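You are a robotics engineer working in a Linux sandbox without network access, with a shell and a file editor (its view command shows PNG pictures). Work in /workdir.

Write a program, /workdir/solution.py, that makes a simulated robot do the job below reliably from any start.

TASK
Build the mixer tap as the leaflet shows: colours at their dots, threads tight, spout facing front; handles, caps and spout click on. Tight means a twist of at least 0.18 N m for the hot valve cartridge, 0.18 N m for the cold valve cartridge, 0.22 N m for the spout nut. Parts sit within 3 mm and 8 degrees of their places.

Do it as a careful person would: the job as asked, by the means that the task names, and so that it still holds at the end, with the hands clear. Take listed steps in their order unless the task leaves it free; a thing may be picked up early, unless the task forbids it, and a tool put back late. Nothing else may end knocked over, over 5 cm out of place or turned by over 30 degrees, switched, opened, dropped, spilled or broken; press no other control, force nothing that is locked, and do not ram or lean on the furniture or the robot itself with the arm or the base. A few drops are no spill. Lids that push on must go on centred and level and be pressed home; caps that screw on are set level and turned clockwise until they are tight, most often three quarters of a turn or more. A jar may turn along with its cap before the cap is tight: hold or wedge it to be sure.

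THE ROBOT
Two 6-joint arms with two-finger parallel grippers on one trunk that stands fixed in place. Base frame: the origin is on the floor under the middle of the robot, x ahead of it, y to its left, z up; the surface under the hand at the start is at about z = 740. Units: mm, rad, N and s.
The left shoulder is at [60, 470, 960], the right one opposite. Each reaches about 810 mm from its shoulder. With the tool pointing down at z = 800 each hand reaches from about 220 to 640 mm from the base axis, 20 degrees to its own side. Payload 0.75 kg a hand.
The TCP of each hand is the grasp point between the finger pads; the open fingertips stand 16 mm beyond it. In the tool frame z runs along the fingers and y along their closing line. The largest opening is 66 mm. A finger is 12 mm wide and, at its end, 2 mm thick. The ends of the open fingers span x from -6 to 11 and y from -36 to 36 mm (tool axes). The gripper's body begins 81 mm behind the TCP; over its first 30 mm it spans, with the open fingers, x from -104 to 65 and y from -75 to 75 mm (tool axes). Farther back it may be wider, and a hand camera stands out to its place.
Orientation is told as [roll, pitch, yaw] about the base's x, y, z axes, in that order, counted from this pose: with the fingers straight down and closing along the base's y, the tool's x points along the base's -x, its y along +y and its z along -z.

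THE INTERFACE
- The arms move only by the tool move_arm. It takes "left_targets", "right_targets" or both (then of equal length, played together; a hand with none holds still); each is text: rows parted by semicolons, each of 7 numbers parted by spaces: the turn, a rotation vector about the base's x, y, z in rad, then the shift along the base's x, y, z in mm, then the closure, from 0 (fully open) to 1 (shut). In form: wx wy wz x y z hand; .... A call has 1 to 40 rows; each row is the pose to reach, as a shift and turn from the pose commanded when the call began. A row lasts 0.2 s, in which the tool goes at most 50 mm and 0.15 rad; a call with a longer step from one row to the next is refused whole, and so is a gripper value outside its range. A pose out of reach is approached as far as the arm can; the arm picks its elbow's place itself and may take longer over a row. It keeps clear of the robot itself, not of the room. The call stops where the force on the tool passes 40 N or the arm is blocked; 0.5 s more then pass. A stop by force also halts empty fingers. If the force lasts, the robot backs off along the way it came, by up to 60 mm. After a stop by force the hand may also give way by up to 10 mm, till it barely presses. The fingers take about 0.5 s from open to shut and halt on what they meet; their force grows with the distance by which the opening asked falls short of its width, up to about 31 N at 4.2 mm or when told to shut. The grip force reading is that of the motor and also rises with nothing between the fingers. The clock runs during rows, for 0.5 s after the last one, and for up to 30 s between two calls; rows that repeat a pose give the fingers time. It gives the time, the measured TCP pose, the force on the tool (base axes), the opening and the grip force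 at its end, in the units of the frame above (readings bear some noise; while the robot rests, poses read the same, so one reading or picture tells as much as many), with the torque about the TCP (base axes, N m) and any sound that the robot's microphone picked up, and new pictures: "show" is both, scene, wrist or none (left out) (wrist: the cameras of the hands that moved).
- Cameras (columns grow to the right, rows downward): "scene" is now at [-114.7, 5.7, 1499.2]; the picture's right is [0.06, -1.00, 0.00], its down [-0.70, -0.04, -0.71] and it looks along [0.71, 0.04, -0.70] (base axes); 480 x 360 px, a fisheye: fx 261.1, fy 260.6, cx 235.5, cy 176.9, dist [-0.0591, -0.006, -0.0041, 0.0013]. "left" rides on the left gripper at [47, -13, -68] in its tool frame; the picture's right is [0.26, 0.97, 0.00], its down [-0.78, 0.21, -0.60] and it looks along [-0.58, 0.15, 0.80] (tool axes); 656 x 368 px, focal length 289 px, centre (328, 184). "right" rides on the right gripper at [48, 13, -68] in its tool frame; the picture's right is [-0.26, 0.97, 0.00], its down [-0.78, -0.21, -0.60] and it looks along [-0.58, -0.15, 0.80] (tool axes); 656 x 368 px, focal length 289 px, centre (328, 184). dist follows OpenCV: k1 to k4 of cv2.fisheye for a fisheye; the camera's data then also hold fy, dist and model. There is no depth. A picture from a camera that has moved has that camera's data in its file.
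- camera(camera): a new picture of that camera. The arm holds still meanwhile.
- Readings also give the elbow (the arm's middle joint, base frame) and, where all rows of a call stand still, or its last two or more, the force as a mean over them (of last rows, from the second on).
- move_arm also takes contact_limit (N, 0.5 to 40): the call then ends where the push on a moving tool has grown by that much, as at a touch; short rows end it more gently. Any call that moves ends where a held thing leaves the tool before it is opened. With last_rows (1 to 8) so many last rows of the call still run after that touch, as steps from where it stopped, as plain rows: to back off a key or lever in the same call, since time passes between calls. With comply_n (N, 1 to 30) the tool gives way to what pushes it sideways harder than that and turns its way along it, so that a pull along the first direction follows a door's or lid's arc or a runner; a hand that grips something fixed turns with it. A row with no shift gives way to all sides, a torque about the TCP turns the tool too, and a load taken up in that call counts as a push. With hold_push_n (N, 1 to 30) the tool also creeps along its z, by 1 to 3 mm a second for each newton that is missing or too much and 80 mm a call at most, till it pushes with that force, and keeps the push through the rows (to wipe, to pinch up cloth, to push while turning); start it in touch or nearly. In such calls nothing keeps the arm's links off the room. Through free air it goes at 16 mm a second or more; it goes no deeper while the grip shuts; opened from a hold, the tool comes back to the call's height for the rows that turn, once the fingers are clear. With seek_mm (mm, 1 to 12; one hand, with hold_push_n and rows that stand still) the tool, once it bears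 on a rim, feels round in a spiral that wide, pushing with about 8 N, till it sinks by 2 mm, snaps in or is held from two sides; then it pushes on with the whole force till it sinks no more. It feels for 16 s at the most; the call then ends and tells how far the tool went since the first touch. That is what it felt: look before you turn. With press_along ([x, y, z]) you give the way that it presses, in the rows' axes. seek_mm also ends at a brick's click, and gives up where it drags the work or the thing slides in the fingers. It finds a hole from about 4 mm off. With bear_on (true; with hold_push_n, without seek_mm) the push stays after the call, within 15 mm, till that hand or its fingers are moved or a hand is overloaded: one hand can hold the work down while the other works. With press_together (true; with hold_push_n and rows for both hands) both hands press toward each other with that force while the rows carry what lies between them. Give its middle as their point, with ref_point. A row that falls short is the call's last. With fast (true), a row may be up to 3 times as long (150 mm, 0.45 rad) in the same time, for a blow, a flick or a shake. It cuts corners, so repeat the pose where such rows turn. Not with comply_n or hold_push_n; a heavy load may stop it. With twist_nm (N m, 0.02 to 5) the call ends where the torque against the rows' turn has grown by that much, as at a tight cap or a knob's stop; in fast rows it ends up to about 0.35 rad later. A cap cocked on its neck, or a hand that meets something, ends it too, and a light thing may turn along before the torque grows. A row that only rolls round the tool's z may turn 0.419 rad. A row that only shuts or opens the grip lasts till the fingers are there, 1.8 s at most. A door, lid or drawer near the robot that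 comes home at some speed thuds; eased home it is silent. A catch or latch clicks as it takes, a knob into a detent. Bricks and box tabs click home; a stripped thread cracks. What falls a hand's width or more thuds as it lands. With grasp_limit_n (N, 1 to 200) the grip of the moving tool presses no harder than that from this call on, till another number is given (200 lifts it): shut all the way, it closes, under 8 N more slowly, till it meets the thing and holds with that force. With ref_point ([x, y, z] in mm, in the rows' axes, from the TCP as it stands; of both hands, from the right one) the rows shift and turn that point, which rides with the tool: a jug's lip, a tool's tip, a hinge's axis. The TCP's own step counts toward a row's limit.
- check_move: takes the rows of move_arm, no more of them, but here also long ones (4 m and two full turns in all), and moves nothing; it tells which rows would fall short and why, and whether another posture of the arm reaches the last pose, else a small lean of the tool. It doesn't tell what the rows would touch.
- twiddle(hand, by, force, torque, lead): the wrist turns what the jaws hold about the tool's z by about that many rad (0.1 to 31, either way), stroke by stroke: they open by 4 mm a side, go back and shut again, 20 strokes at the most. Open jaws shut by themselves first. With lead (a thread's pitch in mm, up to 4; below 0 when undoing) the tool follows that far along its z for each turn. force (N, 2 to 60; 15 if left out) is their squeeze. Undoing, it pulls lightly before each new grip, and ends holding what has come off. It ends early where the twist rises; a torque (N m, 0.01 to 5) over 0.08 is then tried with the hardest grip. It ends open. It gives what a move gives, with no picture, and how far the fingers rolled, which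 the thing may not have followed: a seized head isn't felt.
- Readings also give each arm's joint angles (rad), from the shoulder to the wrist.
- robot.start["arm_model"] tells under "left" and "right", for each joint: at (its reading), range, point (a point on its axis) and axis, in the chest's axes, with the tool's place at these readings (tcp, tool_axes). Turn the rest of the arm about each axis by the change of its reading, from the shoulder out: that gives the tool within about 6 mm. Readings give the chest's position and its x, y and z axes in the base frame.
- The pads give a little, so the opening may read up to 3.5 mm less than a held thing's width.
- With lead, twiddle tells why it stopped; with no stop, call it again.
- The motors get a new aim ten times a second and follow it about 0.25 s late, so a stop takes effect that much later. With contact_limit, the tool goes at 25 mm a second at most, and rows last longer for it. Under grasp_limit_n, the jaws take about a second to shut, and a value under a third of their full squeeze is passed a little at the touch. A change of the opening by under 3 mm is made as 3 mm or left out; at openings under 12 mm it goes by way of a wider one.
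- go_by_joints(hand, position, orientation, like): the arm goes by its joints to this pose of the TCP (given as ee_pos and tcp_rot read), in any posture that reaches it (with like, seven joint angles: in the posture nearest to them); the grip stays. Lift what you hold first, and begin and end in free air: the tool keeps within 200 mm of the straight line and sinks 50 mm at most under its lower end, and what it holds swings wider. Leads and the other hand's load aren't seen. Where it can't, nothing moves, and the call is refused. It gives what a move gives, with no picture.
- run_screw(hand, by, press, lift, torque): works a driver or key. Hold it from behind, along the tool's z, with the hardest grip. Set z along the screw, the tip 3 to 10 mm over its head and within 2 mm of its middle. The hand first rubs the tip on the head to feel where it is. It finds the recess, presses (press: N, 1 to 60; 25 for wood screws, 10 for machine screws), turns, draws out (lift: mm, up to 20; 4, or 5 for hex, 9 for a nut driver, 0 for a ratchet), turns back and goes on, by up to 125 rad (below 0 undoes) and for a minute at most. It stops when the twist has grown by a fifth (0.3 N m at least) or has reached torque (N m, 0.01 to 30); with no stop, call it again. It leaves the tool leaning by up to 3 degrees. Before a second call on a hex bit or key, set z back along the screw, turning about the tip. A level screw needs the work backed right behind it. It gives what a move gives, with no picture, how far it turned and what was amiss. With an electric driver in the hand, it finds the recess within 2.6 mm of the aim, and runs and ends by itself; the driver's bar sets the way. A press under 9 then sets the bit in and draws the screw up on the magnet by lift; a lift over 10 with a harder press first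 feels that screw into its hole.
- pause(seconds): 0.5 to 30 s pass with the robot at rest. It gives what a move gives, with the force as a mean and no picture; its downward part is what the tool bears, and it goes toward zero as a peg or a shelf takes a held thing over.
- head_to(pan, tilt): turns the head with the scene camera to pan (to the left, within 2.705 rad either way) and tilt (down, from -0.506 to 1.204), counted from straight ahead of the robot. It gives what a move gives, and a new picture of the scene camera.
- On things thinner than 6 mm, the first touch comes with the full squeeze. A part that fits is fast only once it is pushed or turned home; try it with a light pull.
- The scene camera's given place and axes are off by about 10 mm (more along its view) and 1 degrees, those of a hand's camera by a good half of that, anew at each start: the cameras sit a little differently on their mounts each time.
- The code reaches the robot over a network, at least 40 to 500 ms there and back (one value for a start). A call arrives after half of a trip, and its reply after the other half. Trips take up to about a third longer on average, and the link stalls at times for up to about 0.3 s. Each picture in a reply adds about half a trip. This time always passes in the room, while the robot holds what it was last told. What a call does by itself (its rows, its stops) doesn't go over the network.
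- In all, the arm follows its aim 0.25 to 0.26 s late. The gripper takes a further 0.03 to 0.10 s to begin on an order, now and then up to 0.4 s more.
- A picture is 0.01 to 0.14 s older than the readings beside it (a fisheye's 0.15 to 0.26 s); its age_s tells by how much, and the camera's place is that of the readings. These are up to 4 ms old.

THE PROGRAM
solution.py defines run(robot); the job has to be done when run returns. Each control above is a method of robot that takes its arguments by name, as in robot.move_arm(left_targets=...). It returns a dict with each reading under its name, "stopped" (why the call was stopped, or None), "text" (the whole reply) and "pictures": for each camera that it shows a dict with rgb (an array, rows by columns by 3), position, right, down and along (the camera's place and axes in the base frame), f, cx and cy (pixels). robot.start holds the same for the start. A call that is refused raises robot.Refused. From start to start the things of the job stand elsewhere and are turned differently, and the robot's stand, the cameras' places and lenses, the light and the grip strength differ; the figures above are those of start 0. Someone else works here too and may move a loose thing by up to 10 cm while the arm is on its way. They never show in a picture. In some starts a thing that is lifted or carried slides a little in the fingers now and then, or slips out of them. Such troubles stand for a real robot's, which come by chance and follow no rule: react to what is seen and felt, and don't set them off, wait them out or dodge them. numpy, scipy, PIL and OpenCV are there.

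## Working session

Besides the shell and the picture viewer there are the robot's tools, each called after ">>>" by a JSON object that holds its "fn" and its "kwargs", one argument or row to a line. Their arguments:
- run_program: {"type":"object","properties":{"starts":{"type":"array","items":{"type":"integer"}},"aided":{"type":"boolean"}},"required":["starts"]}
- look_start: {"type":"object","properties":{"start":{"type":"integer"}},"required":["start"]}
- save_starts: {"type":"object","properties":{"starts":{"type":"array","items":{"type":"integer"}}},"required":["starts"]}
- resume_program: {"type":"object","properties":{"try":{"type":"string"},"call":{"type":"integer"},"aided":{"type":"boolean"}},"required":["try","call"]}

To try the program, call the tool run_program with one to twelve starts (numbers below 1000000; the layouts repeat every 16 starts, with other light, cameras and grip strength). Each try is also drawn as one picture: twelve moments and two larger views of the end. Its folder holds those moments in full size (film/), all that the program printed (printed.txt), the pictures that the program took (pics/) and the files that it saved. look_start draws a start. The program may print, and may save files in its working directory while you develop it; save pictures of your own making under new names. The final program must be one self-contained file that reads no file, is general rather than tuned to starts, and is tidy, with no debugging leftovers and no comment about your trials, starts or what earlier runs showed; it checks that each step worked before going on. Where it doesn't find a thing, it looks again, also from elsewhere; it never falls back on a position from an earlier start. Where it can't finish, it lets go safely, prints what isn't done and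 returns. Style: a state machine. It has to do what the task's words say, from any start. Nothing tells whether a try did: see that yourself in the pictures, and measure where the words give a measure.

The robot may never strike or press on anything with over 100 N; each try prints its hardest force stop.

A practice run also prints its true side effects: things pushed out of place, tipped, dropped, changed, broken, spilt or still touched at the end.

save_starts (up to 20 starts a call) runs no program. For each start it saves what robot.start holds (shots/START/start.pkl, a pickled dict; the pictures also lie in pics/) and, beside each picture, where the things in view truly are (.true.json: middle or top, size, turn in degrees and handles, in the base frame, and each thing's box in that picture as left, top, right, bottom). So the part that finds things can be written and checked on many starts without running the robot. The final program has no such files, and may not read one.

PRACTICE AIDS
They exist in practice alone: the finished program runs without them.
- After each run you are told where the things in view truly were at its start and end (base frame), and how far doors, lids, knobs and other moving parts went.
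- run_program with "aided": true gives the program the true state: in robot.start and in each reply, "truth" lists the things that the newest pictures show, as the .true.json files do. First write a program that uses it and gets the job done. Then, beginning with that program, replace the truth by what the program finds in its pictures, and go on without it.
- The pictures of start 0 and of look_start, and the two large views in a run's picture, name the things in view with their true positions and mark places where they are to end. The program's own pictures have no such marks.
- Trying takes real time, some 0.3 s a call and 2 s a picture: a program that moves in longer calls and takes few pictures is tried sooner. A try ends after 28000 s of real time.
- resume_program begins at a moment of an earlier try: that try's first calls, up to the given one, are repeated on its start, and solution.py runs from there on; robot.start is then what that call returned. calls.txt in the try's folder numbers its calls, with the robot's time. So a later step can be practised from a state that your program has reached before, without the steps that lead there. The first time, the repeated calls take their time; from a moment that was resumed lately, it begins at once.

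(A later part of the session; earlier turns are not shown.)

>>> {"fn": "run_program", "kwargs": {
  "starts": [32,33,34,35,36,37,38,39,40,41,43,44],
  "aided": true
}}

```text
start 32: the program ran to its end; ended at 1349 s after 624 calls; force stops 0; side effects: none; picture: runs/050_start32/film.png
truly, at the start (base frame, mm): valve seal middle [314.0, 230.0, 743.0], turned -159.0 degrees; chrome shroud middle [598.0, 248.0, 759.0], turned -87.0 degrees; valve seal middle [335.0, 144.0, 743.0], turned 151.0 degrees; chrome shroud middle [291.0, -142.0, 759.0], turned -52.0 degrees; spout nut middle [617.0, -309.0, 750.0], turned -172.0 degrees; swan neck spout middle [539.0, -210.0, 835.0], turned -90.0 degrees; hot valve cartridge middle [645.0, 377.0, 753.0], turned 123.0 degrees; cold valve cartridge middle [414.0, 149.0, 757.0], turned 141.0 degrees; hot cross handle middle [644.0, 101.0, 755.0], turned -165.0 degrees; cold cross handle middle [334.0, -47.0, 755.0], turned 126.0 degrees; hot index cap middle [459.0, 435.0, 746.0], turned 106.0 degrees; cold index cap middle [370.0, 92.0, 746.0], turned -59.0 degrees
truly, at the end (base frame, mm): valve seal middle [490.0, 24.0, 790.0], turned 34.0 degrees; chrome shroud middle [598.0, 248.0, 759.0], turned -87.0 degrees; chrome shroud middle [291.0, -142.0, 759.0], turned -52.0 degrees; spout nut middle [617.0, -309.0, 750.0], turned -172.0 degrees; swan neck spout middle [539.0, -210.0, 835.0], turned -90.0 degrees; hot valve cartridge middle [490.0, 176.0, 809.0], turned -39.0 degrees; cold valve cartridge middle [366.0, 108.0, 754.0], turned -84.0 degrees; hot cross handle middle [644.0, 101.0, 755.0], turned -165.0 degrees; cold cross handle middle [334.0, -47.0, 755.0], turned 126.0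 degrees
left ['blue cartridge', 'gland ring', 'nut', 'shroud', 'shroud', 'red handle', 'blue handle', 'red cap', 'blue cap', 'spout'] clock 1349
real 1160 cpu 147 calls 624

start 33: the program ran to its end; ended at 2620 s after 1274 calls; force stops 0; side effects: none; picture: runs/050_start33/film.png
truly, at the start (base frame, mm): chrome shroud middle [371.0, -180.0, 759.0], turned 60.0 degrees; valve seal middle [345.0, -57.0, 743.0], turned -18.0 degrees; chrome shroud middle [626.0, -240.0, 759.0], turned -161.0 degrees; nylon gland ring middle [337.0, -379.0, 743.0], turned 126.0 degrees; spout nut middle [496.0, -343.0, 750.0], turned -104.0 degrees; swan neck spout middle [539.0, -460.0, 835.0], turned -90.0 degrees; hot valve cartridge middle [324.0, 174.0, 753.0], turned 149.0 degrees; cold valve cartridge middle [263.0, 84.0, 753.0], turned -32.0 degrees; hot cross handle middle [435.0, 252.0, 755.0], turned 9.0 degrees; cold cross handle middle [602.0, -363.0, 755.0], turned 38.0 degrees; cold index cap middle [669.0, -352.0, 746.0], turned 79.0 degrees; leaflet middle [774.0, -25.0, 873.0], turned -92.0 degrees
truly, at the end (base frame, mm): chrome shroud middle [491.0, -74.0, 801.0], turned -21.0 degrees; chrome shroud middle [491.0, -226.0, 801.0], turned -123.0 degrees; spout nut middle [490.0, -150.0, 798.0], turned -110.0 degrees; swan neck spout middle [451.0, -151.0, 865.0], turned -89.0 degrees; hot cross handle middle [490.0, -74.0, 841.0], turned 0.0 degrees; cold cross handle middle [490.0, -226.0, 841.0], turned 90.0 degrees; hot index cap middle [490.0, -74.0, 856.0], turned -80.0 degrees
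left [] clock 2620
real 2154 cpu 135 calls 1274

start 34: the program ran to its end; ended at 1916 s after 974 calls; force stops 2, the hardest at 45 N; side effects: none; picture: runs/050_start34/film.png
truly, at the start (base frame, mm): chrome shroud middle [647.0, 362.0, 759.0], turned -46.0 degrees; valve seal middle [427.0, -137.0, 743.0], turned 47.0 degrees; chrome shroud middle [370.0, -253.0, 759.0], turned 178.0 degrees; nylon gland ring middle [520.0, -179.0, 743.0], turned -3.0 degrees; spout nut middle [698.0, -201.0, 750.0], turned -91.0 degrees; swan neck spout middle [539.0, -260.0, 835.0], turned -90.0 degrees; hot valve cartridge middle [444.0, 434.0, 753.0], turned 127.0 degrees; cold valve cartridge middle [506.0, 208.0, 753.0], turned 150.0 degrees; hot cross handle middle [333.0, 201.0, 755.0], turned -49.0 degrees; cold cross handle middle [283.0, -227.0, 755.0], turned -32.0 degrees; hot index cap middle [590.0, 57.0, 746.0], turned -103.0 degrees; cold index cap middle [599.0, -54.0, 746.0], turned -41.0 degrees
truly, at the end (base frame, mm): chrome shroud middle [491.0, 126.0, 801.0], turned -68.0 degrees; chrome shroud middle [490.0, -26.0, 801.0], turned -4.0 degrees; spout nut middle [490.0, 50.0, 798.0], turned -42.0 degrees; swan neck spout middle [451.0, 49.0, 865.0], turned -89.0 degrees; hot cross handle middle [490.0, 126.0, 841.0], turned 180.0 degrees; cold cross handle middle [490.0, -26.0, 841.0], turned -179.0 degrees; hot index cap middle [490.0, 126.0, 856.0], turned -134.0 degrees; cold index cap middle [490.0, -26.0, 856.0], turned -30.0 degrees
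left [] clock 1916
real 1617 cpu 91 calls 974

start 35: the program ran to its end; ended at 1762 s after 617 calls; force stops 0; side effects: none; picture: runs/050_start35/film.png
truly, at the start (base frame, mm): valve seal middle [289.0, 185.0, 743.0], turned 174.0 degrees; chrome shroud middle [312.0, 5.0, 759.0], turned -98.0 degrees; valve seal middle [393.0, 41.0, 743.0], turned 17.0 degrees; chrome shroud middle [427.0, -182.0, 759.0], turned -141.0 degrees; nylon gland ring middle [419.0, 288.0, 743.0], turned -18.0 degrees; spout nut middle [367.0, 149.0, 750.0], turned -75.0 degrees; swan neck spout middle [539.0, -260.0, 835.0], turned -90.0 degrees; hot valve cartridge middle [595.0, 383.0, 753.0], turned 85.0 degrees; cold valve cartridge middle [577.0, 21.0, 753.0], turned 3.0 degrees; hot cross handle middle [624.0, 150.0, 755.0], turned -142.0 degrees; cold cross handle middle [287.0, -266.0, 755.0], turned -20.0 degrees; hot index cap middle [627.0, 225.0, 746.0], turned -112.0 degrees; cold index cap middle [527.0, -165.0, 746.0], turned 125.0 degrees
truly, at the end (base frame, mm): valve seal middle [490.0, -26.0, 790.0], turned 5.0 degrees; chrome shroud middle [312.0, 5.0, 759.0], turned -98.0 degrees; valve seal middle [490.0, 126.0, 790.0], turned 32.0 degrees; chrome shroud middle [427.0, -182.0, 759.0], turned -141.0 degrees; spout nut middle [367.0, 149.0, 750.0], turned -75.0 degrees; swan neck spout middle [539.0, -260.0, 835.0], turned -90.0 degrees; cold valve cartridge middle [577.0, 21.0, 753.0], turned 3.0 degrees; hot cross handle middle [624.0, 150.0, 755.0], turned -142.0 degrees; cold cross handle middle [287.0, -266.0, 755.0], turned -20.0 degrees; cold index cap middle [527.0, -165.0, 746.0], turned 125.0 degrees
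left ['red cartridge', 'blue cartridge', 'gland ring', 'nut', 'shroud', 'shroud', 'red handle', 'blue handle', 'red cap', 'blue cap', 'spout'] clock 1761
real 1262 cpu 114 calls 617

start 36: the program ran to its end; ended at 1722 s after 939 calls; force stops 1, the hardest at 41 N; side effects: none; picture: runs/050_start36/film.png
truly, at the start (base frame, mm): chrome shroud middle [427.0, 458.0, 759.0], turned 64.0 degrees; chrome shroud middle [441.0, -91.0, 759.0], turned 30.0 degrees; nylon gland ring middle [432.0, 335.0, 743.0], turned -37.0 degrees; spout nut middle [353.0, 205.0, 750.0], turned -152.0 degrees; swan neck spout middle [539.0, -160.0, 835.0], turned -90.0 degrees; hot valve cartridge middle [406.0, 89.0, 753.0], turned 13.0 degrees; cold valve cartridge middle [610.0, 436.0, 753.0], turned 131.0 degrees; hot cross handle middle [316.0, 439.0, 755.0], turned 5.0 degrees; cold cross handle middle [575.0, -44.0, 755.0], turned 0.0 degrees; cold index cap middle [369.0, 102.0, 746.0], turned 8.0 degrees
truly, at the end (base frame, mm): chrome shroud middle [491.0, 226.0, 801.0], turned 45.0 degrees; chrome shroud middle [490.0, 74.0, 801.0], turned 10.0 degrees; spout nut middle [490.0, 150.0, 798.0], turned -168.0 degrees; swan neck spout middle [451.0, 150.0, 865.0], turned -90.0 degrees; hot cross handle middle [490.0, 226.0, 841.0], turned 0.0 degrees; cold cross handle middle [490.0, 74.0, 841.0], turned 0.0 degrees; cold index cap middle [490.0, 74.0, 856.0], turned 67.0 degrees
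left [] clock 1722
real 1529 cpu 95 calls 939

start 37: the program ran to its end; ended at 1942 s after 972 calls; force stops 0; side effects: none; picture: runs/050_start37/film.png
truly, at the start (base frame, mm): valve seal middle [296.0, 254.0, 743.0], turned -82.0 degrees; chrome shroud middle [367.0, 87.0, 759.0], turned -93.0 degrees; valve seal middle [289.0, 192.0, 743.0], turned -33.0 degrees; chrome shroud middle [462.0, -119.0, 759.0], turned -122.0 degrees; nylon gland ring middle [566.0, 31.0, 743.0], turned -162.0 degrees; spout nut middle [297.0, 71.0, 750.0], turned -52.0 degrees; swan neck spout middle [539.0, -210.0, 835.0], turned -90.0 degrees; hot valve cartridge middle [323.0, 330.0, 753.0], turned -31.0 degrees; cold valve cartridge middle [646.0, 147.0, 753.0], turned 145.0 degrees; hot cross handle middle [638.0, 375.0, 755.0], turned 45.0 degrees; cold cross handle middle [326.0, -154.0, 755.0], turned -151.0 degrees; cold index cap middle [624.0, 75.0, 746.0], turned 43.0 degrees
truly, at the end (base frame, mm): chrome shroud middle [490.0, 177.0, 801.0], turned -94.0 degrees; chrome shroud middle [491.0, 24.0, 801.0], turned -63.0 degrees; spout nut middle [490.0, 100.0, 798.0], turned -87.0 degrees; swan neck spout middle [451.0, 100.0, 865.0], turned -90.0 degrees; hot cross handle middle [490.0, 176.0, 841.0], turned 0.0 degrees; cold cross handle middle [490.0, 24.0, 841.0], turned 0.0 degrees; cold index cap middle [490.0, 24.0, 856.0], turned 53.0 degrees
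left [] clock 1942
real 1655 cpu 109 calls 972

start 38: the program ran to its end; ended at 744 s after 459 calls; force stops 0; side effects: none; picture: runs/050_start38/film.png
truly, at the start (base frame, mm): valve seal middle [573.0, 165.0, 743.0], turned -28.0 degrees; chrome shroud middle [439.0, 282.0, 759.0], turned 96.0 degrees; valve seal middle [325.0, -18.0, 743.0], turned -123.0 degrees; chrome shroud middle [482.0, -199.0, 759.0], turned 45.0 degrees; nylon gland ring middle [368.0, 86.0, 743.0], turned -171.0 degrees; spout nut middle [645.0, 105.0, 750.0], turned 173.0 degrees; swan neck spout middle [539.0, -310.0, 835.0], turned -90.0 degrees; hot valve cartridge middle [308.0, 105.0, 753.0], turned -139.0 degrees; cold valve cartridge middle [372.0, 219.0, 753.0], turned 75.0 degrees; hot cross handle middle [666.0, 306.0, 755.0], turned 137.0 degrees; cold cross handle middle [287.0, -253.0, 755.0], turned 136.0 degrees; hot index cap middle [589.0, -6.0, 746.0], turned -49.0 degrees; cold index cap middle [623.0, -420.0, 746.0], turned 91.0 degrees
truly, at the end (base frame, mm): chrome shroud middle [439.0, 282.0, 759.0], turned 96.0 degrees; valve seal middle [245.0, 67.0, 754.0], turned 39.0 degrees; chrome shroud middle [482.0, -199.0, 759.0], turned 45.0 degrees; nylon gland ring middle [368.0, 86.0, 743.0], turned -171.0 degrees; spout nut middle [645.0, 105.0, 750.0], turned 173.0 degrees; swan neck spout middle [539.0, -310.0, 835.0], turned -90.0 degrees; hot valve cartridge middle [306.0, 103.0, 754.0], turned 130.0 degrees; cold valve cartridge middle [372.0, 219.0, 753.0], turned 75.0 degrees; hot cross handle middle [666.0, 306.0, 755.0], turned 137.0 degrees; cold cross handle middle [287.0, -253.0, 755.0], turned 136.0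 degrees
left ['red cartridge', 'blue cartridge', 'gland ring', 'nut', 'shroud', 'shroud', 'red handle', 'blue handle', 'red cap', 'blue cap', 'spout'] clock 744
real 801 cpu 49 calls 459

start 39: the program ran to its end; ended at 1589 s after 833 calls; force stops 0; side effects: none; picture: runs/050_start39/film.png
truly, at the start (base frame, mm): chrome shroud middle [549.0, 184.0, 759.0], turned 38.0 degrees; valve seal middle [351.0, -116.0, 743.0], turned 22.0 degrees; chrome shroud middle [511.0, -94.0, 759.0], turned 134.0 degrees; nylon gland ring middle [572.0, 37.0, 743.0], turned -131.0 degrees; spout nut middle [587.0, -137.0, 750.0], turned 96.0 degrees; swan neck spout middle [489.0, -260.0, 835.0], turned -90.0 degrees; hot valve cartridge middle [319.0, 97.0, 753.0], turned 3.0 degrees; cold valve cartridge middle [298.0, 259.0, 753.0], turned -9.0 degrees; hot cross handle middle [282.0, 388.0, 755.0], turned 84.0 degrees; cold cross handle middle [425.0, -155.0, 755.0], turned 180.0 degrees; cold index cap middle [393.0, -232.0, 746.0], turned -34.0 degrees; leaflet middle [723.0, 119.0, 873.0], turned -91.0 degrees
truly, at the end (base frame, mm): chrome shroud middle [440.0, 126.0, 801.0], turned 28.0 degrees; chrome shroud middle [440.0, -27.0, 801.0], turned -175.0 degrees; spout nut middle [440.0, 50.0, 798.0], turned 93.0 degrees; swan neck spout middle [401.0, 49.0, 865.0], turned -88.0 degrees; hot cross handle middle [440.0, 126.0, 841.0], turned -89.0 degrees; cold cross handle middle [440.0, -26.0, 841.0], turned -90.0 degrees; hot index cap middle [440.0, 126.0, 856.0], turned 132.0 degrees; cold index cap middle [440.0, -26.0, 856.0], turned 106.0 degrees
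left [] clock 1589
real 1368 cpu 88 calls 833

start 40: the program ran to its end; ended at 1576 s after 788 calls; force stops 0; side effects: none; picture: runs/050_start40/film.png
truly, at the start (base frame, mm): valve seal middle [584.0, 195.0, 743.0], turned -36.0 degrees; chrome shroud middle [242.0, 140.0, 759.0], turned 46.0 degrees; valve seal middle [430.0, -160.0, 743.0], turned 127.0 degrees; chrome shroud middle [298.0, -33.0, 759.0], turned -75.0 degrees; nylon gland ring middle [256.0, -98.0, 743.0], turned 71.0 degrees; spout nut middle [558.0, 5.0, 750.0], turned -59.0 degrees; swan neck spout middle [489.0, -210.0, 835.0], turned -90.0 degrees; hot valve cartridge middle [323.0, 76.0, 753.0], turned 7.0 degrees; cold valve cartridge middle [579.0, 116.0, 753.0], turned -58.0 degrees; hot cross handle middle [391.0, 322.0, 755.0], turned 90.0 degrees; cold cross handle middle [443.0, -322.0, 755.0], turned 47.0 degrees; cold index cap middle [356.0, 234.0, 746.0], turned 159.0 degrees; leaflet middle [729.0, 127.0, 873.0], turned -89.0 degrees
truly, at the end (base frame, mm): chrome shroud middle [439.0, 24.0, 801.0], turned 177.0 degrees; chrome shroud middle [441.0, 176.0, 801.0], turned -74.0 degrees; spout nut middle [440.0, 100.0, 798.0], turned 14.0 degrees; swan neck spout middle [401.0, 99.0, 865.0], turned -89.0 degrees; hot cross handle middle [440.0, 176.0, 841.0], turned 90.0 degrees; cold cross handle middle [440.0, 24.0, 841.0], turned 0.0 degrees; cold index cap middle [440.0, 24.0, 856.0], turned 100.0 degrees
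left [] clock 1576
real 1379 cpu 83 calls 788

start 41: the program ran to its end; ended at 1857 s after 931 calls; force stops 0; side effects: none; picture: runs/050_start41/film.png
truly, at the start (base frame, mm): chrome shroud middle [626.0, -31.0, 759.0], turned -50.0 degrees; valve seal middle [635.0, 113.0, 743.0], turned 175.0 degrees; chrome shroud middle [499.0, -105.0, 759.0], turned -11.0 degrees; nylon gland ring middle [326.0, -7.0, 743.0], turned 14.0 degrees; spout nut middle [572.0, 158.0, 750.0], turned -62.0 degrees; swan neck spout middle [539.0, -210.0, 835.0], turned -90.0 degrees; hot valve cartridge middle [392.0, 56.0, 753.0], turned -130.0 degrees; cold valve cartridge middle [537.0, 473.0, 753.0], turned -122.0 degrees; hot cross handle middle [411.0, 365.0, 755.0], turned 150.0 degrees; cold cross handle middle [369.0, -135.0, 755.0], turned 55.0 degrees; hot index cap middle [333.0, 341.0, 746.0], turned -170.0 degrees
truly, at the end (base frame, mm): chrome shroud middle [490.0, 24.0, 801.0], turned -69.0 degrees; chrome shroud middle [490.0, 176.0, 801.0], turned 99.0 degrees; spout nut middle [490.0, 100.0, 798.0], turned -88.0 degrees; swan neck spout middle [451.0, 99.0, 865.0], turned -89.0 degrees; hot cross handle middle [490.0, 176.0, 841.0], turned 90.0 degrees; cold cross handle middle [490.0, 24.0, 841.0], turned -90.0 degrees; cold index cap middle [490.0, 24.0, 856.0], turned -133.0 degrees
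left [] clock 1857
real 1630 cpu 89 calls 931

start 43: the program ran to its end; ended at 1865 s after 881 calls; force stops 0; side effects: none; picture: runs/050_start43/film.png
truly, at the start (base frame, mm): valve seal middle [418.0, 287.0, 743.0], turned -85.0 degrees; chrome shroud middle [289.0, 288.0, 759.0], turned 179.0 degrees; valve seal middle [621.0, 132.0, 743.0], turned 121.0 degrees; chrome shroud middle [484.0, -156.0, 759.0], turned -178.0 degrees; nylon gland ring middle [412.0, -154.0, 743.0], turned 154.0 degrees; spout nut middle [379.0, -8.0, 750.0], turned -56.0 degrees; swan neck spout middle [539.0, -260.0, 835.0], turned -90.0 degrees; hot valve cartridge middle [355.0, 169.0, 753.0], turned -87.0 degrees; cold valve cartridge middle [471.0, 453.0, 754.0], turned -43.0 degrees; hot cross handle middle [613.0, 244.0, 755.0], turned 75.0 degrees; cold cross handle middle [311.0, -103.0, 755.0], turned 58.0 degrees; hot index cap middle [384.0, 75.0, 746.0], turned -176.0 degrees
truly, at the end (base frame, mm): chrome shroud middle [491.0, 126.0, 801.0], turned 82.0 degrees; chrome shroud middle [491.0, -26.0, 801.0], turned -120.0 degrees; spout nut middle [490.0, 50.0, 798.0], turned -77.0 degrees; swan neck spout middle [451.0, 49.0, 865.0], turned -89.0 degrees; hot cross handle middle [490.0, 126.0, 841.0], turned 90.0 degrees; cold cross handle middle [490.0, -26.0, 841.0], turned -90.0 degrees; hot index cap middle [490.0, 126.0, 856.0], turned 173.0 degrees
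left [] clock 1865
real 1571 cpu 75 calls 881

start 44: the program ran to its end; ended at 1918 s after 960 calls; force stops 1, the hardest at 40 N; side effects: none; picture: runs/050_start44/film.png
truly, at the start (base frame, mm): valve seal middle [280.0, 255.0, 743.0], turned -86.0 degrees; chrome shroud middle [300.0, 157.0, 759.0], turned -144.0 degrees; chrome shroud middle [337.0, -252.0, 759.0], turned 60.0 degrees; nylon gland ring middle [631.0, 63.0, 743.0], turned -85.0 degrees; spout nut middle [644.0, -70.0, 750.0], turned -36.0 degrees; swan neck spout middle [539.0, -260.0, 835.0], turned -90.0 degrees; hot valve cartridge middle [409.0, 181.0, 753.0], turned 144.0 degrees; cold valve cartridge middle [645.0, 319.0, 753.0], turned 150.0 degrees; hot cross handle middle [392.0, 361.0, 755.0], turned 72.0 degrees; cold cross handle middle [356.0, -62.0, 755.0], turned -60.0 degrees; hot index cap middle [672.0, 260.0, 746.0], turned -119.0 degrees; cold index cap middle [421.0, 71.0, 746.0], turned -4.0 degrees
truly, at the end (base frame, mm): chrome shroud middle [490.0, 126.0, 801.0], turned 155.0 degrees; chrome shroud middle [490.0, -26.0, 801.0], turned -132.0 degrees; spout nut middle [490.0, 50.0, 798.0], turned -58.0 degrees; swan neck spout middle [451.0, 49.0, 865.0], turned -88.0 degrees; hot cross handle middle [490.0, 126.0, 841.0], turned 180.0 degrees; cold cross handle middle [490.0, -26.0, 841.0], turned 1.0 degrees; cold index cap middle [490.0, -26.0, 856.0], turned -56.0 degrees
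left [] clock 1918
real 1667 cpu 79 calls 960
```

```bash
cd /workdir; ls; ls dev src; wc -l src/*.py; cat dev/sum.sh; dev/sum.sh 050
```

```text
__pycache__
dev
list_truth.py
pics
runs
shots
solution.py
src
start0
dev:
b.sh
ba1.pkl
ba2.pkl
ba3.pkl
base0.py
base1.py
build.sh
calls.py
cmd.py
core.py
debug.py
dv.py
e1.py
e2.py
e3.py
e4.py
e5.py
e6.py
ed.py
extra.py
f.sh
harvest.py
init4.pkl
kin.py
lags.pkl
lg.py
lo.sh
main.py
mod0.py
mont.py
plan.py
sam35.pkl
sam39.pkl
sh.py
sp.pkl
src_ctx1
src_ctx2
src_ctx3
src_ctx4
src_ctx5
src_ctx6
src_ctx7
sum.sh
t1.py
t10.py
t11.py
t12.py
t13.py
t14.py
t15.py
t16.py
t17.py
t2.py
t20.py
t21.py
t22.py
t23.py
t3.py
t30.py
t31.py
t32.py
t33.py
t34.py
t35.py
t4.py
t40.py
t41.py
t42.py
t43.py
t44.py
t45.py
t46.py
t47.py
t48.py
t49.py
t5.py
t50.py
t51.py
t52.py
t53.py
t54.py
t55.py
t56.py
t57.py
t6.py
t60.py
t61.py
t62.py
t63.py
t64.py
t65.py
t66.py
t67.py
t7.py
t70.py
t71.py
t72.py
t73.py
t74.py
t8.py
t9.py
tq.py
tr.py
vis.py
why.py
x_drop.py
xlib.py

src:
10_geometry.py
20_vision.py
30_models.py
40_arm.py
50_bench.py
60_planner.py
70_job.py
  142 src/10_geometry.py
  279 src/20_vision.py
  230 src/30_models.py
  284 src/40_arm.py
  170 src/50_bench.py
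  242 src/60_planner.py
  468 src/70_job.py
 1815 total
#!/bin/bash
# sum.sh run : setbacks per start
for d in /workdir/runs/$1_*; do echo "== $(basename $d) $(grep -a '^left' $d/printed.txt | cut -c1-90)"; awk '{ if (match($0,/\[[0-9]+\]/) && RSTART<4) n=substr($0,RSTART+1,RLENGTH-2)+0; if ($0 ~ /t=[0-9]+ /) step=$4" "$5; if ($0 ~ /^[A-Z_]+: |^The |thud|crack|ALIGN|Traceback|Error/) print "  " n " (" step ") " $0 }' $d/out.txt | sed 's/; the commanded.*//; s/  */ /g' | cut -c1-${W:-140} | awk '{k=$0; sub(/^ *[0-9]+ /,"",k); if (k==p) {c++} else {if (c) print "   x" c+1; c=0; print}; p=k} END {if (c) print "   x" c+1}' | head -${N:-14}; done
== 050_start32 left ['blue cartridge', 'gland ring', 'nut', 'shroud', 'shroud', 'red handle', 'blue handl
 105 (red cartridge) FETCH: the left arm was stopped: stopped in row 4 (left hand): the held thing left the tool
 284 (blue cartridge) CARRY: the left arm was stopped: stopped in row 6 (left hand): the held thing left the tool
 309 (blue cartridge) SURVEY: the blue cartridge was not found
   x14
== 050_start33 left [] clock 2620
 323 (blue cartridge) SURVEY: the blue cartridge was not found
   x10
 694 (blue cartridge) FETCH: the blue cartridge is not where it was
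== 050_start34 left [] clock 1916
 160 (seal ) FETCH: the seal is not where it was
 546 (nut ) RELEASE: the right arm was stopped: stopped in row 4 (right hand): the force on the tool passed its limit at 45 N (the readings 
 548 (nut ) RECOVER: the right arm was stopped: stopped in row 5 (right hand): the force on the tool passed its limit at 40 N (the readings 
 807 (red handle) INSERT: the red handle does not go in
== 050_start35 left ['red cartridge', 'blue cartridge', 'gland ring', 'nut', 'shroud', 'shroud', 'red han
 152 (red cartridge) SURVEY: the red cartridge was not found
   x15
== 050_start36 left [] clock 1722
 132 (red cartridge) FETCH: the red cartridge is not where it was
 610 (nut ) SCREW: the left arm was stopped: stopped in row 3 (left hand): the force on the tool passed its limit at 41 N (the readings are 
 713 (shroud ) INSERT: the shroud does not go in
   x2
== 050_start37 left [] clock 1942
 194 (red cartridge) SURVEY: the red cartridge was not found
 208 (red cartridge) FETCH: the red cartridge is not where it was
 734 (shroud ) FETCH: the left arm was stopped: stopped in row 4 (left hand): the held thing left the tool
== 050_start38 left ['red cartridge', 'blue cartridge', 'gland ring', 'nut', 'shroud', 'shroud', 'red han
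 182 (red cartridge) INSERT: the red cartridge does not go in
   x8
 302 (red cartridge) LAY_DOWN: the left hand did not get to its place
   x22
== 050_start39 left [] clock 1589
 661 (red handle) FETCH: the red handle is not where it was
== 050_start40 left [] clock 1576
== 050_start41 left [] clock 1857
== 050_start43 left [] clock 1865
== 050_start44 left [] clock 1918
 672 (nut ) SCREW: the left arm was stopped: stopped in row 3 (left hand): the force on the tool passed its limit at 40 N (the readings are 
```

```bash
cd /workdir; cat src/10_geometry.py src/20_vision.py
```

```text
"""Builds the mixer tap with two arms, guided by the hand cameras.

Lengths are in mm, angles in rad, and poses are 4 x 4 matrices in the base frame.
"""
import copy
from collections import namedtuple
from enum import Enum
from itertools import product

import cv2
import numpy as np
from scipy.spatial.transform import Rotation

# ---------------------------------------------------------------- geometry

DEG = np.pi / 180
TABLE = 740.0
UP = np.array([0.0, 0.0, 1.0])
FINGERS_DOWN = np.diag([-1.0, 1.0, -1.0])
inv = np.linalg.inv
norm = np.linalg.norm


def rx(a):
    c, s = np.cos(a), np.sin(a)
    return np.array([[1, 0, 0], [0, c, -s], [0, s, c]])


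def ry(a):
    c, s = np.cos(a), np.sin(a)
    return np.array([[c, 0, s], [0, 1, 0], [-s, 0, c]])


def rz(a):
    c, s = np.cos(a), np.sin(a)
    return np.array([[c, -s, 0], [s, c, 0], [0, 0, 1]])


def turn_of(rotation):
    return Rotation.from_matrix(rotation[:3, :3]).as_rotvec()


def turn_by(vector):
    return cv2.Rodrigues(np.array(vector, float))[0]


def wrap(angle, period=2 * np.pi):
    return (angle + period / 2) % period - period / 2


def bearing(vector):
    return np.arctan2(vector[1], vector[0])


def pose(position=(0, 0, 0), rotation=np.eye(3)):
    result = np.eye(4)
    result[:3, :3], result[:3, 3] = rotation, position
    return result


def apply(frame, points):
    return np.asarray(points) @ frame[:3, :3].T + frame[:3, 3]


def upright(place):
    return place[2, 2] > .9


def level(place):
    return abs(place[2, 2]) > .9


def raised(frame, height):
    return pose(UP * height) @ frame


def displacement(twist, pivot):
    """The motion that turns by twist[:3] about the pivot and shifts it by twist[3:]."""
    rotation = turn_by(twist[:3])
    return pose(pivot + twist[3:] - rotation @ pivot, rotation)


def twist_of(motion, pivot):
    return np.r_[turn_of(motion), apply(motion, pivot) - pivot]


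def spread(degrees, millimetres):
    """The covariance of a twist with these standard deviations."""
    return np.diag(np.r_[np.ones(3) * degrees * DEG, np.ones(3) * millimetres] ** 2)


def attitude(heading, lean):
    """The tool's axes when the camera faces the heading and the fingers lean that way."""
    return rz(heading) @ ry(-lean) @ FINGERS_DOWN


# ---------------------------------------------------------------- kinematics

UPPER_ARM, FOREARM, HAND, ELBOW_OFFSET = 305.84, 300.04, 199.73, 0.19597
LONGEST = 600.0
JOINT_LOW = np.array([-2.9, -1.7, 0.1, -2.9, 0.2, -3.0])
JOINT_HIGH = np.array([2.9, 1.22, 3.0, 2.9, 2.15, 3.0])
JOINT_MARGIN = np.array([.06, .02, .06, .06, .06, .06])


def shoulder(sign):
    return np.array([60.0, 470.0 * sign, 960.0])


def forward(q, sign):
    waist, upper, fore = rz(-sign * q[0]), q[1] + ELBOW_OFFSET, q[1] + q[2]
    wrist = waist @ [UPPER_ARM * np.sin(upper) + FOREARM * np.sin(fore), 0,
                     UPPER_ARM * np.cos(upper) + FOREARM * np.cos(fore)]
    axes = waist @ ry(fore) @ rz(-sign * q[3]) @ ry(q[4]) @ rz(-sign * q[5])
    return pose(shoulder(sign) + wrist + HAND * axes[:, 2], axes)


def forearm(q, sign):
    """Points along the underside of the forearm, in the tool's frame."""
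    towards_elbow = (rz(sign * q[5]) @ ry(-q[4]) @ rz(sign * q[3])) @ -UP
    return np.outer(np.arange(30, FOREARM, 20), towards_elbow) - HAND * UP - 45 * forward(q, sign)[2, :3]


def inverse(tool, sign):
    """The joint angles for a tool pose; beyond its reach the arm is stretched towards it."""
    wrist = tool[:3, 3] - HAND * tool[:3, 2] - shoulder(sign)
    length = np.clip(norm(wrist), 50, LONGEST)
    azimuth, slope = bearing(wrist), np.arctan2(norm(wrist[:2]), wrist[2])
    upper = slope - np.arccos((UPPER_ARM ** 2 + length ** 2 - FOREARM ** 2) / (2 * UPPER_ARM * length))
    fore = slope + np.arccos((FOREARM ** 2 + length ** 2 - UPPER_ARM ** 2) / (2 * FOREARM * length))
    rest = (rz(azimuth) @ ry(fore)).T @ tool[:3, :3]
    return np.array([-sign * azimuth, upper - ELBOW_OFFSET, fore - upper + ELBOW_OFFSET,
                     -sign * bearing(rest[:, 2]), np.arccos(np.clip(rest[2, 2], -1, 1)),
                     -sign * np.arctan2(rest[2, 1], -rest[2, 0])])


def slopes(function, at, pivot, step=1e-4):
    """The twist about the pivot that each argument of a pose-valued function gives."""
    back = inv(function(at))
    return np.array([twist_of(function(at + d) @ back, pivot) for d in step * np.eye(len(at))]).T / step


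# ---------------------------------------------------------------- fitting outlines to pictures

TABLE_RGB = np.array([110.0, 128.0, 105.0])

# For each kind of surface, a mix of red, green and blue in which it outshines its surroundings.
LOOKS = {
    'dark': (-.33, -.34, -.33), 'light': (.4, 0, .4), 'white': (.1, .3, .4), 'grey': (-.1, -.3, -.4),
    'steel': (1.1, -1.4, .9), 'deck': (1.0, -1.1, .8), 'brass': (.6, .1, -.75), 'wood': (1.0, -.6, -.4),
    'red': (.8, -.6, -.1), 'blue': (-.5, -.3, .9), 'not red': (-.8, .6, .1), 'not blue': (.5, .3, -.9),
    'hole': (-.5, 0, -.5), 'chrome': (1.1, -1.4, .9), 'dot': (.4, 0, .4),
}
EITHER_WAY = ('chrome', 'dot')
TINT = np.array([.8, -1.4, .6])

# A convex piece of a model. Later pieces hide earlier ones, and one of no weight only hides.
# The edges of a piece that is in doubt may run from light to dark either way.
Shape = namedtuple('Shape', 'points look weight doubt', defaults=(1.0, False))
Outline = namedtuple('Outline', 'points pixels normals looks weights doubts')
Match = namedtuple('Match', 'twist information share count')


class View:
    """A pinhole camera's picture, with its colours balanced."""

    def __init__(self, rgb, focal, centre):
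        self.rgb, self.focal, self.centre = np.float32(rgb), focal, np.array(centre)
        self.height, self.width = self.rgb.shape[:2]
        self.hidden = np.zeros((self.height, self.width), bool)
        self.smooth = cv2.GaussianBlur(self.rgb, (0, 0), .7)

    def project(self, points):
        return points[..., :2] / np.maximum(points[..., 2:], 1.0) * self.focal + self.centre

    def shows(self, point):
        column, row = self.project(point).astype(int)
        return 0 < column < self.width and 0 < row < self.height and not self.hidden[row, column]

    def ray(self, pixel):
        direction = np.r_[(pixel - self.centre) / self.focal, 1.0]
        return direction / norm(direction)

    def on_level(self, pixels, camera, z):
        """Where the rays through these pixels meet a level plane."""
        eye = inv(camera)
        rays = np.insert((pixels - self.centre) / self.focal, 2, 1, axis=-1) @ eye[:3, :3].T
        return eye[:3, 3] + rays * (z - eye[2, 3]) / np.minimum(rays[..., 2:], -1e-3)

    def hull(self, points):
        """The indices and pixels of the corners of a convex piece's silhouette."""
        ahead = np.flatnonzero(points[:, 2] > 8)
        if len(ahead) < 3:
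            return [], []
        pixels = self.project(points[ahead])
        corners = cv2.convexHull(pixels.astype(np.float32), returnPoints=False).ravel()
        return ahead[corners], pixels[corners]

    def cover(self, shapes, frame, margin=0):
        mask = np.zeros((self.height, self.width), np.uint8)
        for shape in shapes:
            corners, pixels = self.hull(apply(frame, shape.points))
            if len(corners) > 2:
                paint(mask, pixels, 1)
        return morph(mask, cv2.MORPH_DILATE, 2 * margin + 1)


def camera_of(picture):
    """Takes the base frame to the axes of the camera that took the picture."""
    axes = Rotation.from_matrix(np.c_[picture['right'], picture['down'], picture['along']]).as_matrix()
    return inv(pose(picture['position'], axes))


def plan_view(picture, scale=3.0):
    """The head camera's fisheye picture redrawn as by a camera that looks straight down, and that camera."""
    grid = np.dstack([*np.mgrid[930:150:-scale, 700:-700:-scale]])
    seen = apply(camera_of(picture), np.dstack([grid, np.full(grid.shape[:2], TABLE)]))
    off_axis = norm(seen[..., :2], axis=-1, keepdims=True) + 1e-9
    angle = np.arctan2(off_axis, seen[..., 2:])
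    angle *= np.polyval([*picture['dist'][::-1], 1], angle ** 2)
    pixels = seen[..., :2] / off_axis * angle * [picture['f'], picture['fy']] + [picture['cx'], picture['cy']] - .5
    rgb, (x, y, z) = sample(picture['rgb'], pixels), picture['position']
    middle = (np.abs(grid - [500, 0]) < [200, 400]).all(2)
    view = View(rgb * table_gain(rgb[middle]), (z - TABLE) / scale, (grid[0, 0] - [x, y])[::-1] / scale)
    return view, inv(pose([x, y, z], np.array([[0, -1, 0], [-1, 0, 0], [0, 0, -1]])))


def hues(rgb):
    """Masks of the colours that things have, in a picture whose table has its usual colour."""
    red, green, blue = cv2.GaussianBlur(rgb, (0, 0), 1.0).transpose(2, 0, 1) + 4
    light = (red + green + blue) / TABLE_RGB.sum()
    masks = {'red': (red > 1.65 * green) & (blue > .6 * green), 'blue': (blue > 1.25 * green) & (blue > 1.5 * red)}
    masks['wood'] = (red > 1.12 * green) & (blue < .8 * green) & ~masks['red']
    masks['pale'] = (red + blue > 1.84 * green) & (light > .55) & ~(masks['red'] | masks['blue'] | masks['wood'])
    masks['dark'] = (light < .42) & ~(masks['red'] | masks['blue'])
    masks['green'] = (green > 1.08 * red) & (green > 1.1 * blue) & (light > .5)
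    return masks


def blobs(mask, least):
    """The connected patches of a mask with at least so many pixels, the largest first."""
    _, labels, stats, _ = cv2.connectedComponentsWithStats(mask.astype(np.uint8))
    areas = stats[:, cv2.CC_STAT_AREA]
    return [labels == label for label in np.argsort(-areas) if label and areas[label] >= least]


def pixels_of(mask):
    return np.argwhere(mask)[:, ::-1]


def morph(mask, operation, size):
    disc = cv2.getStructuringElement(cv2.MORPH_ELLIPSE, (size, size))
    return cv2.morphologyEx(mask.astype(np.uint8), operation, disc) > 0


def paint(image, pixels, value):
    cv2.fillConvexPoly(image, np.round(pixels * 8).astype(np.int32), value, cv2.LINE_8, 3)


def sample(image, pixels):
    rows = pixels.reshape(len(pixels), -1, 2).astype(np.float32)
    values = cv2.remap(image, rows, None, cv2.INTER_LINEAR, borderMode=cv2.BORDER_REPLICATE)
    return values.reshape(pixels.shape[:-1] + image.shape[2:])


def table_gain(pixels):
    """The gains that give the table its usual colour, from pixels that mostly show it."""
    return TABLE_RGB / np.median(pixels.reshape(-1, 3), 0).clip(10)


def outline(view, shapes, frame, hidden):
    """Points along the visible edges of the shapes; frame takes them to the camera's axes."""
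    labels = np.full((view.height, view.width), 255, np.uint8)
    found = []
    for label, shape in enumerate(shapes):
        seen = apply(frame, shape.points)
        corners, pixels = view.hull(seen)
        if len(corners) < 3:
            continue
        paint(labels, pixels, label)
        if not shape.weight:
            continue
        sides = np.roll(pixels, -1, 0) - pixels
        lengths = norm(sides, axis=1) + 1e-9
        ends = np.r_[0, np.cumsum(lengths)]
        gap = min(4.0, ends[-1] / 12)
        stations = np.arange(gap / 2, ends[-1], gap)
        side = np.searchsorted(ends, stations, 'right') - 1
        part = (stations - ends[side]) / lengths[side]
        spots = pixels[side] + sides[side] * part[:, None]
        inside = ((spots > 4) & (spots < [view.width - 5, view.height - 5])).all(1)
        side, part = side[inside], part[inside, None]
        first, second = corners[side], np.roll(corners, -1)[side]
        part = part * seen[first, 2:] / (part * seen[first, 2:] + (1 - part) * seen[second, 2:])
        found.append((np.full(len(side), label), shape.points[first] * (1 - part) + shape.points[second] * part,
                      spots[inside], sides[side, ::-1] * [1, -1] / lengths[side, None]))
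    if not found:
        return None
    label, points, pixels, normals = (np.concatenate(column) for column in zip(*found))

    def beside(image, distance):
        column, row = np.round(pixels + distance * normals).astype(int).T
        return image[row, column]

    looks = np.array([shape.look for shape in shapes] + [''] * (256 - len(shapes)))
    inner, outer = beside(labels, -1.5), beside(labels, 2)
    keep = (inner <= label) | (inner == 255) | (looks[inner] == looks[label])
    keep &= ((outer < label) | (outer == 255)) & (looks[outer] != looks[label]) & ~beside(hidden, 0)
    if not keep.any():
        return None
    weights, doubts = np.array([(shape.weight, shape.doubt) for shape in shapes])[label[keep]].T
    return Outline(points[keep], pixels[keep], normals[keep], looks[label[keep]], weights, doubts > 0)


def find_edges(view, edge, reach):
    """How far along its normal each outline point finds an edge, and how sharp that is."""
    offsets = np.arange(-reach - 1.5, reach + 1.6, .5)
    across = np.array([-1.0, 0, 1])[:, None] * (edge.normals[:, ::-1] * [-1, 1])[:, None, None]
    pixels = edge.pixels[:, None, None] + offsets[:, None, None] * edge.normals[:, None, None] + across
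    profiles = sample(view.smooth, pixels).mean(2)
    change, offsets = (profiles[:, :-4] - profiles[:, 4:]) / 2, offsets[2:-2]
    fall = np.einsum('nok,nk->no', change, np.array([LOOKS[look] for look in edge.looks]))
    either = edge.doubts | np.isin(edge.looks, EITHER_WAY)
    fall[either] = np.hypot(change[either].mean(2), change[either] @ TINT)
    peaks = np.zeros_like(fall)
    peaks[:, 1:-1] = fall[:, 1:-1] * ((fall[:, 1:-1] >= fall[:, :-2]) & (fall[:, 1:-1] > fall[:, 2:]))
    appeal = np.minimum(peaks, 12 + peaks / 4) * np.exp(-.5 * (offsets / (reach + .5)) ** 2)
    rows, best = np.arange(len(fall)), appeal.argmax(1).clip(1, len(offsets) - 2)
    before, top, after = fall[rows, best - 1], fall[rows, best], fall[rows, best + 1]
    fine = ((before - after) / np.minimum(before - 2 * top + after, -1e-6)).clip(-2, 2)
    return offsets[best] + fine / 4, peaks[rows, best]


def fit(view, shapes, frame, pivot, covariance, reaches=(6, 4, 3, 2, 2), twist=np.zeros(6)):
    """The twist about the pivot that lays the shapes' edges on those in the picture."""
    prior = inv(covariance)
    for reach in reaches:
        edge = outline(view, shapes, frame @ displacement(twist, pivot), view.hidden)
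        if edge is None:
            return Match(twist, prior, 0.0, 0)
        offsets, sharpness = find_edges(view, edge, reach)
        targets = edge.pixels + offsets[:, None] * edge.normals
        trust = edge.weights * np.clip((sharpness - 2) / 5, 0, 1)
        for slack in .4, .32, .25:
            points = apply(displacement(twist, pivot), edge.points)
            seen = apply(frame, points)
            misses = ((targets - view.project(seen)) * edge.normals).sum(1)
            outward = -(edge.normals * seen[:, :2]).sum(1) / seen[:, 2]
            pull = (np.c_[edge.normals, outward] * view.focal / seen[:, 2:]) @ frame[:3, :3]
            jacobian = np.c_[np.cross(points - pivot - twist[3:], pull), pull]
            weighted = jacobian.T * trust / (1 + (misses / (slack * reach)) ** 2) ** 2 / .8 ** 2
            information = weighted @ jacobian + prior
            step = np.linalg.solve(information, weighted @ misses - prior @ twist)
            twist = np.r_[turn_of(turn_by(step[:3]) @ turn_by(twist[:3])), twist[3:] + step[3:]]
    good = (np.abs(misses) < 1.2) & (sharpness > 3)
    return Match(twist, information, np.average(good, weights=edge.weights), edge.weights[good].sum())


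def uncertainty(match, frame, pivot, size):
    """The covariance of a thing's match. One picture tells little of its distance, or of a small thing's tilt."""
    ray = pivot - inv(frame)[:3, 3]
    ray = np.r_[0, 0, 0, ray / norm(ray)]
    return inv(match.information) + np.outer(ray, ray) + spread(min(1.5, 50 / size), .1)


def guesses(view, shapes, frame, pivot, reach, turns):
    """Twists that slide, turn and scale the outline onto the picture's edges, the best first."""
    edge = outline(view, shapes, frame, np.zeros_like(view.hidden))
    if edge is None:
        return []
    edge = Outline(*(column[::1 + len(column) // 220] for column in edge))
    middle = apply(frame, pivot)
    steps = np.arange(-(reach // 2) * 2, reach + 1, 2)
    fields = {}
    for look in set(edge.looks):
        channel = cv2.GaussianBlur(view.rgb @ np.float32(LOOKS[look]), (0, 0), 1.6)
        field = np.dstack([cv2.Sobel(channel, -1, 1, 0), cv2.Sobel(channel, -1, 0, 1)]) / -8
        field[view.hidden] = field[[0, -1]] = field[:, [0, -1]] = 0
        fields[look] = field / (norm(field, axis=2, keepdims=True) + 3)
    trials = []
    for turn in turns:
        spin = rz(turn)[:2, :2]
        normals = edge.normals @ spin.T
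        for scale in .95, 1.0, 1.05:
            pixels = view.project(middle) + scale * (edge.pixels - view.project(middle)) @ spin.T
            columns = (np.round(pixels[:, :1]).astype(int) + steps).clip(0, view.width - 1)
            rows = (np.round(pixels[:, 1:]).astype(int) + steps).clip(0, view.height - 1)
            score = 0
            for look, field in fields.items():
                chosen = edge.looks == look
                near = field[rows[chosen, :, None], columns[chosen, None, :]]
                agreement = np.maximum(np.einsum('nrck,nk->nrc', near, normals[chosen]), 0)
                score = score + np.tensordot(edge.weights[chosen], agreement ** 3, 1)
            row, column = np.unravel_index(score.argmax(), score.shape)
            trials.append((score.max(), turn, scale, steps[column], steps[row]))
    twists, taken = [], []
    for _, turn, scale, *slide in sorted(trials, reverse=True):
        if all(norm(np.subtract(slide, other)) > 5 for other in taken):
            taken.append(slide)
            shift = view.ray(view.project(middle) + slide) * norm(middle) / scale - middle
            twists.append(np.r_[middle / norm(middle) * turn @ frame[:3, :3], shift @ frame[:3, :3]])
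    return twists


def locate(view, shapes, frame, pivot, covariance, reach=0, turns=(0,), spins=(), enough=.85):
    """Like fit, but unless enough of the outline matches, it also searches that many pixels around and tries some spins."""
    def merit(match):
        return match.count * match.share * np.exp(-match.twist @ np.linalg.solve(covariance, match.twist) / 60)

    matches = [fit(view, shapes, frame, pivot, covariance)]
    if reach and (matches[0].share < enough or matches[0].count < 25):
        matches += [fit(view, shapes, frame, pivot, covariance, twist=guess)
                    for guess in guesses(view, shapes, frame, pivot, reach, turns)[:2]]
        matches += [fit(view, shapes, frame, pivot, covariance, (14, 10, 8, 6, 4, 3, 2, 2), spin)
                    for spin in [np.zeros(6), *spins]]
    best = max(matches, key=merit)
    if best.share > enough:
        return best
    return max([best, *(fit(view, shapes, frame, pivot, covariance, twist=best.twist + spin) for spin in spins)], key=merit)
```

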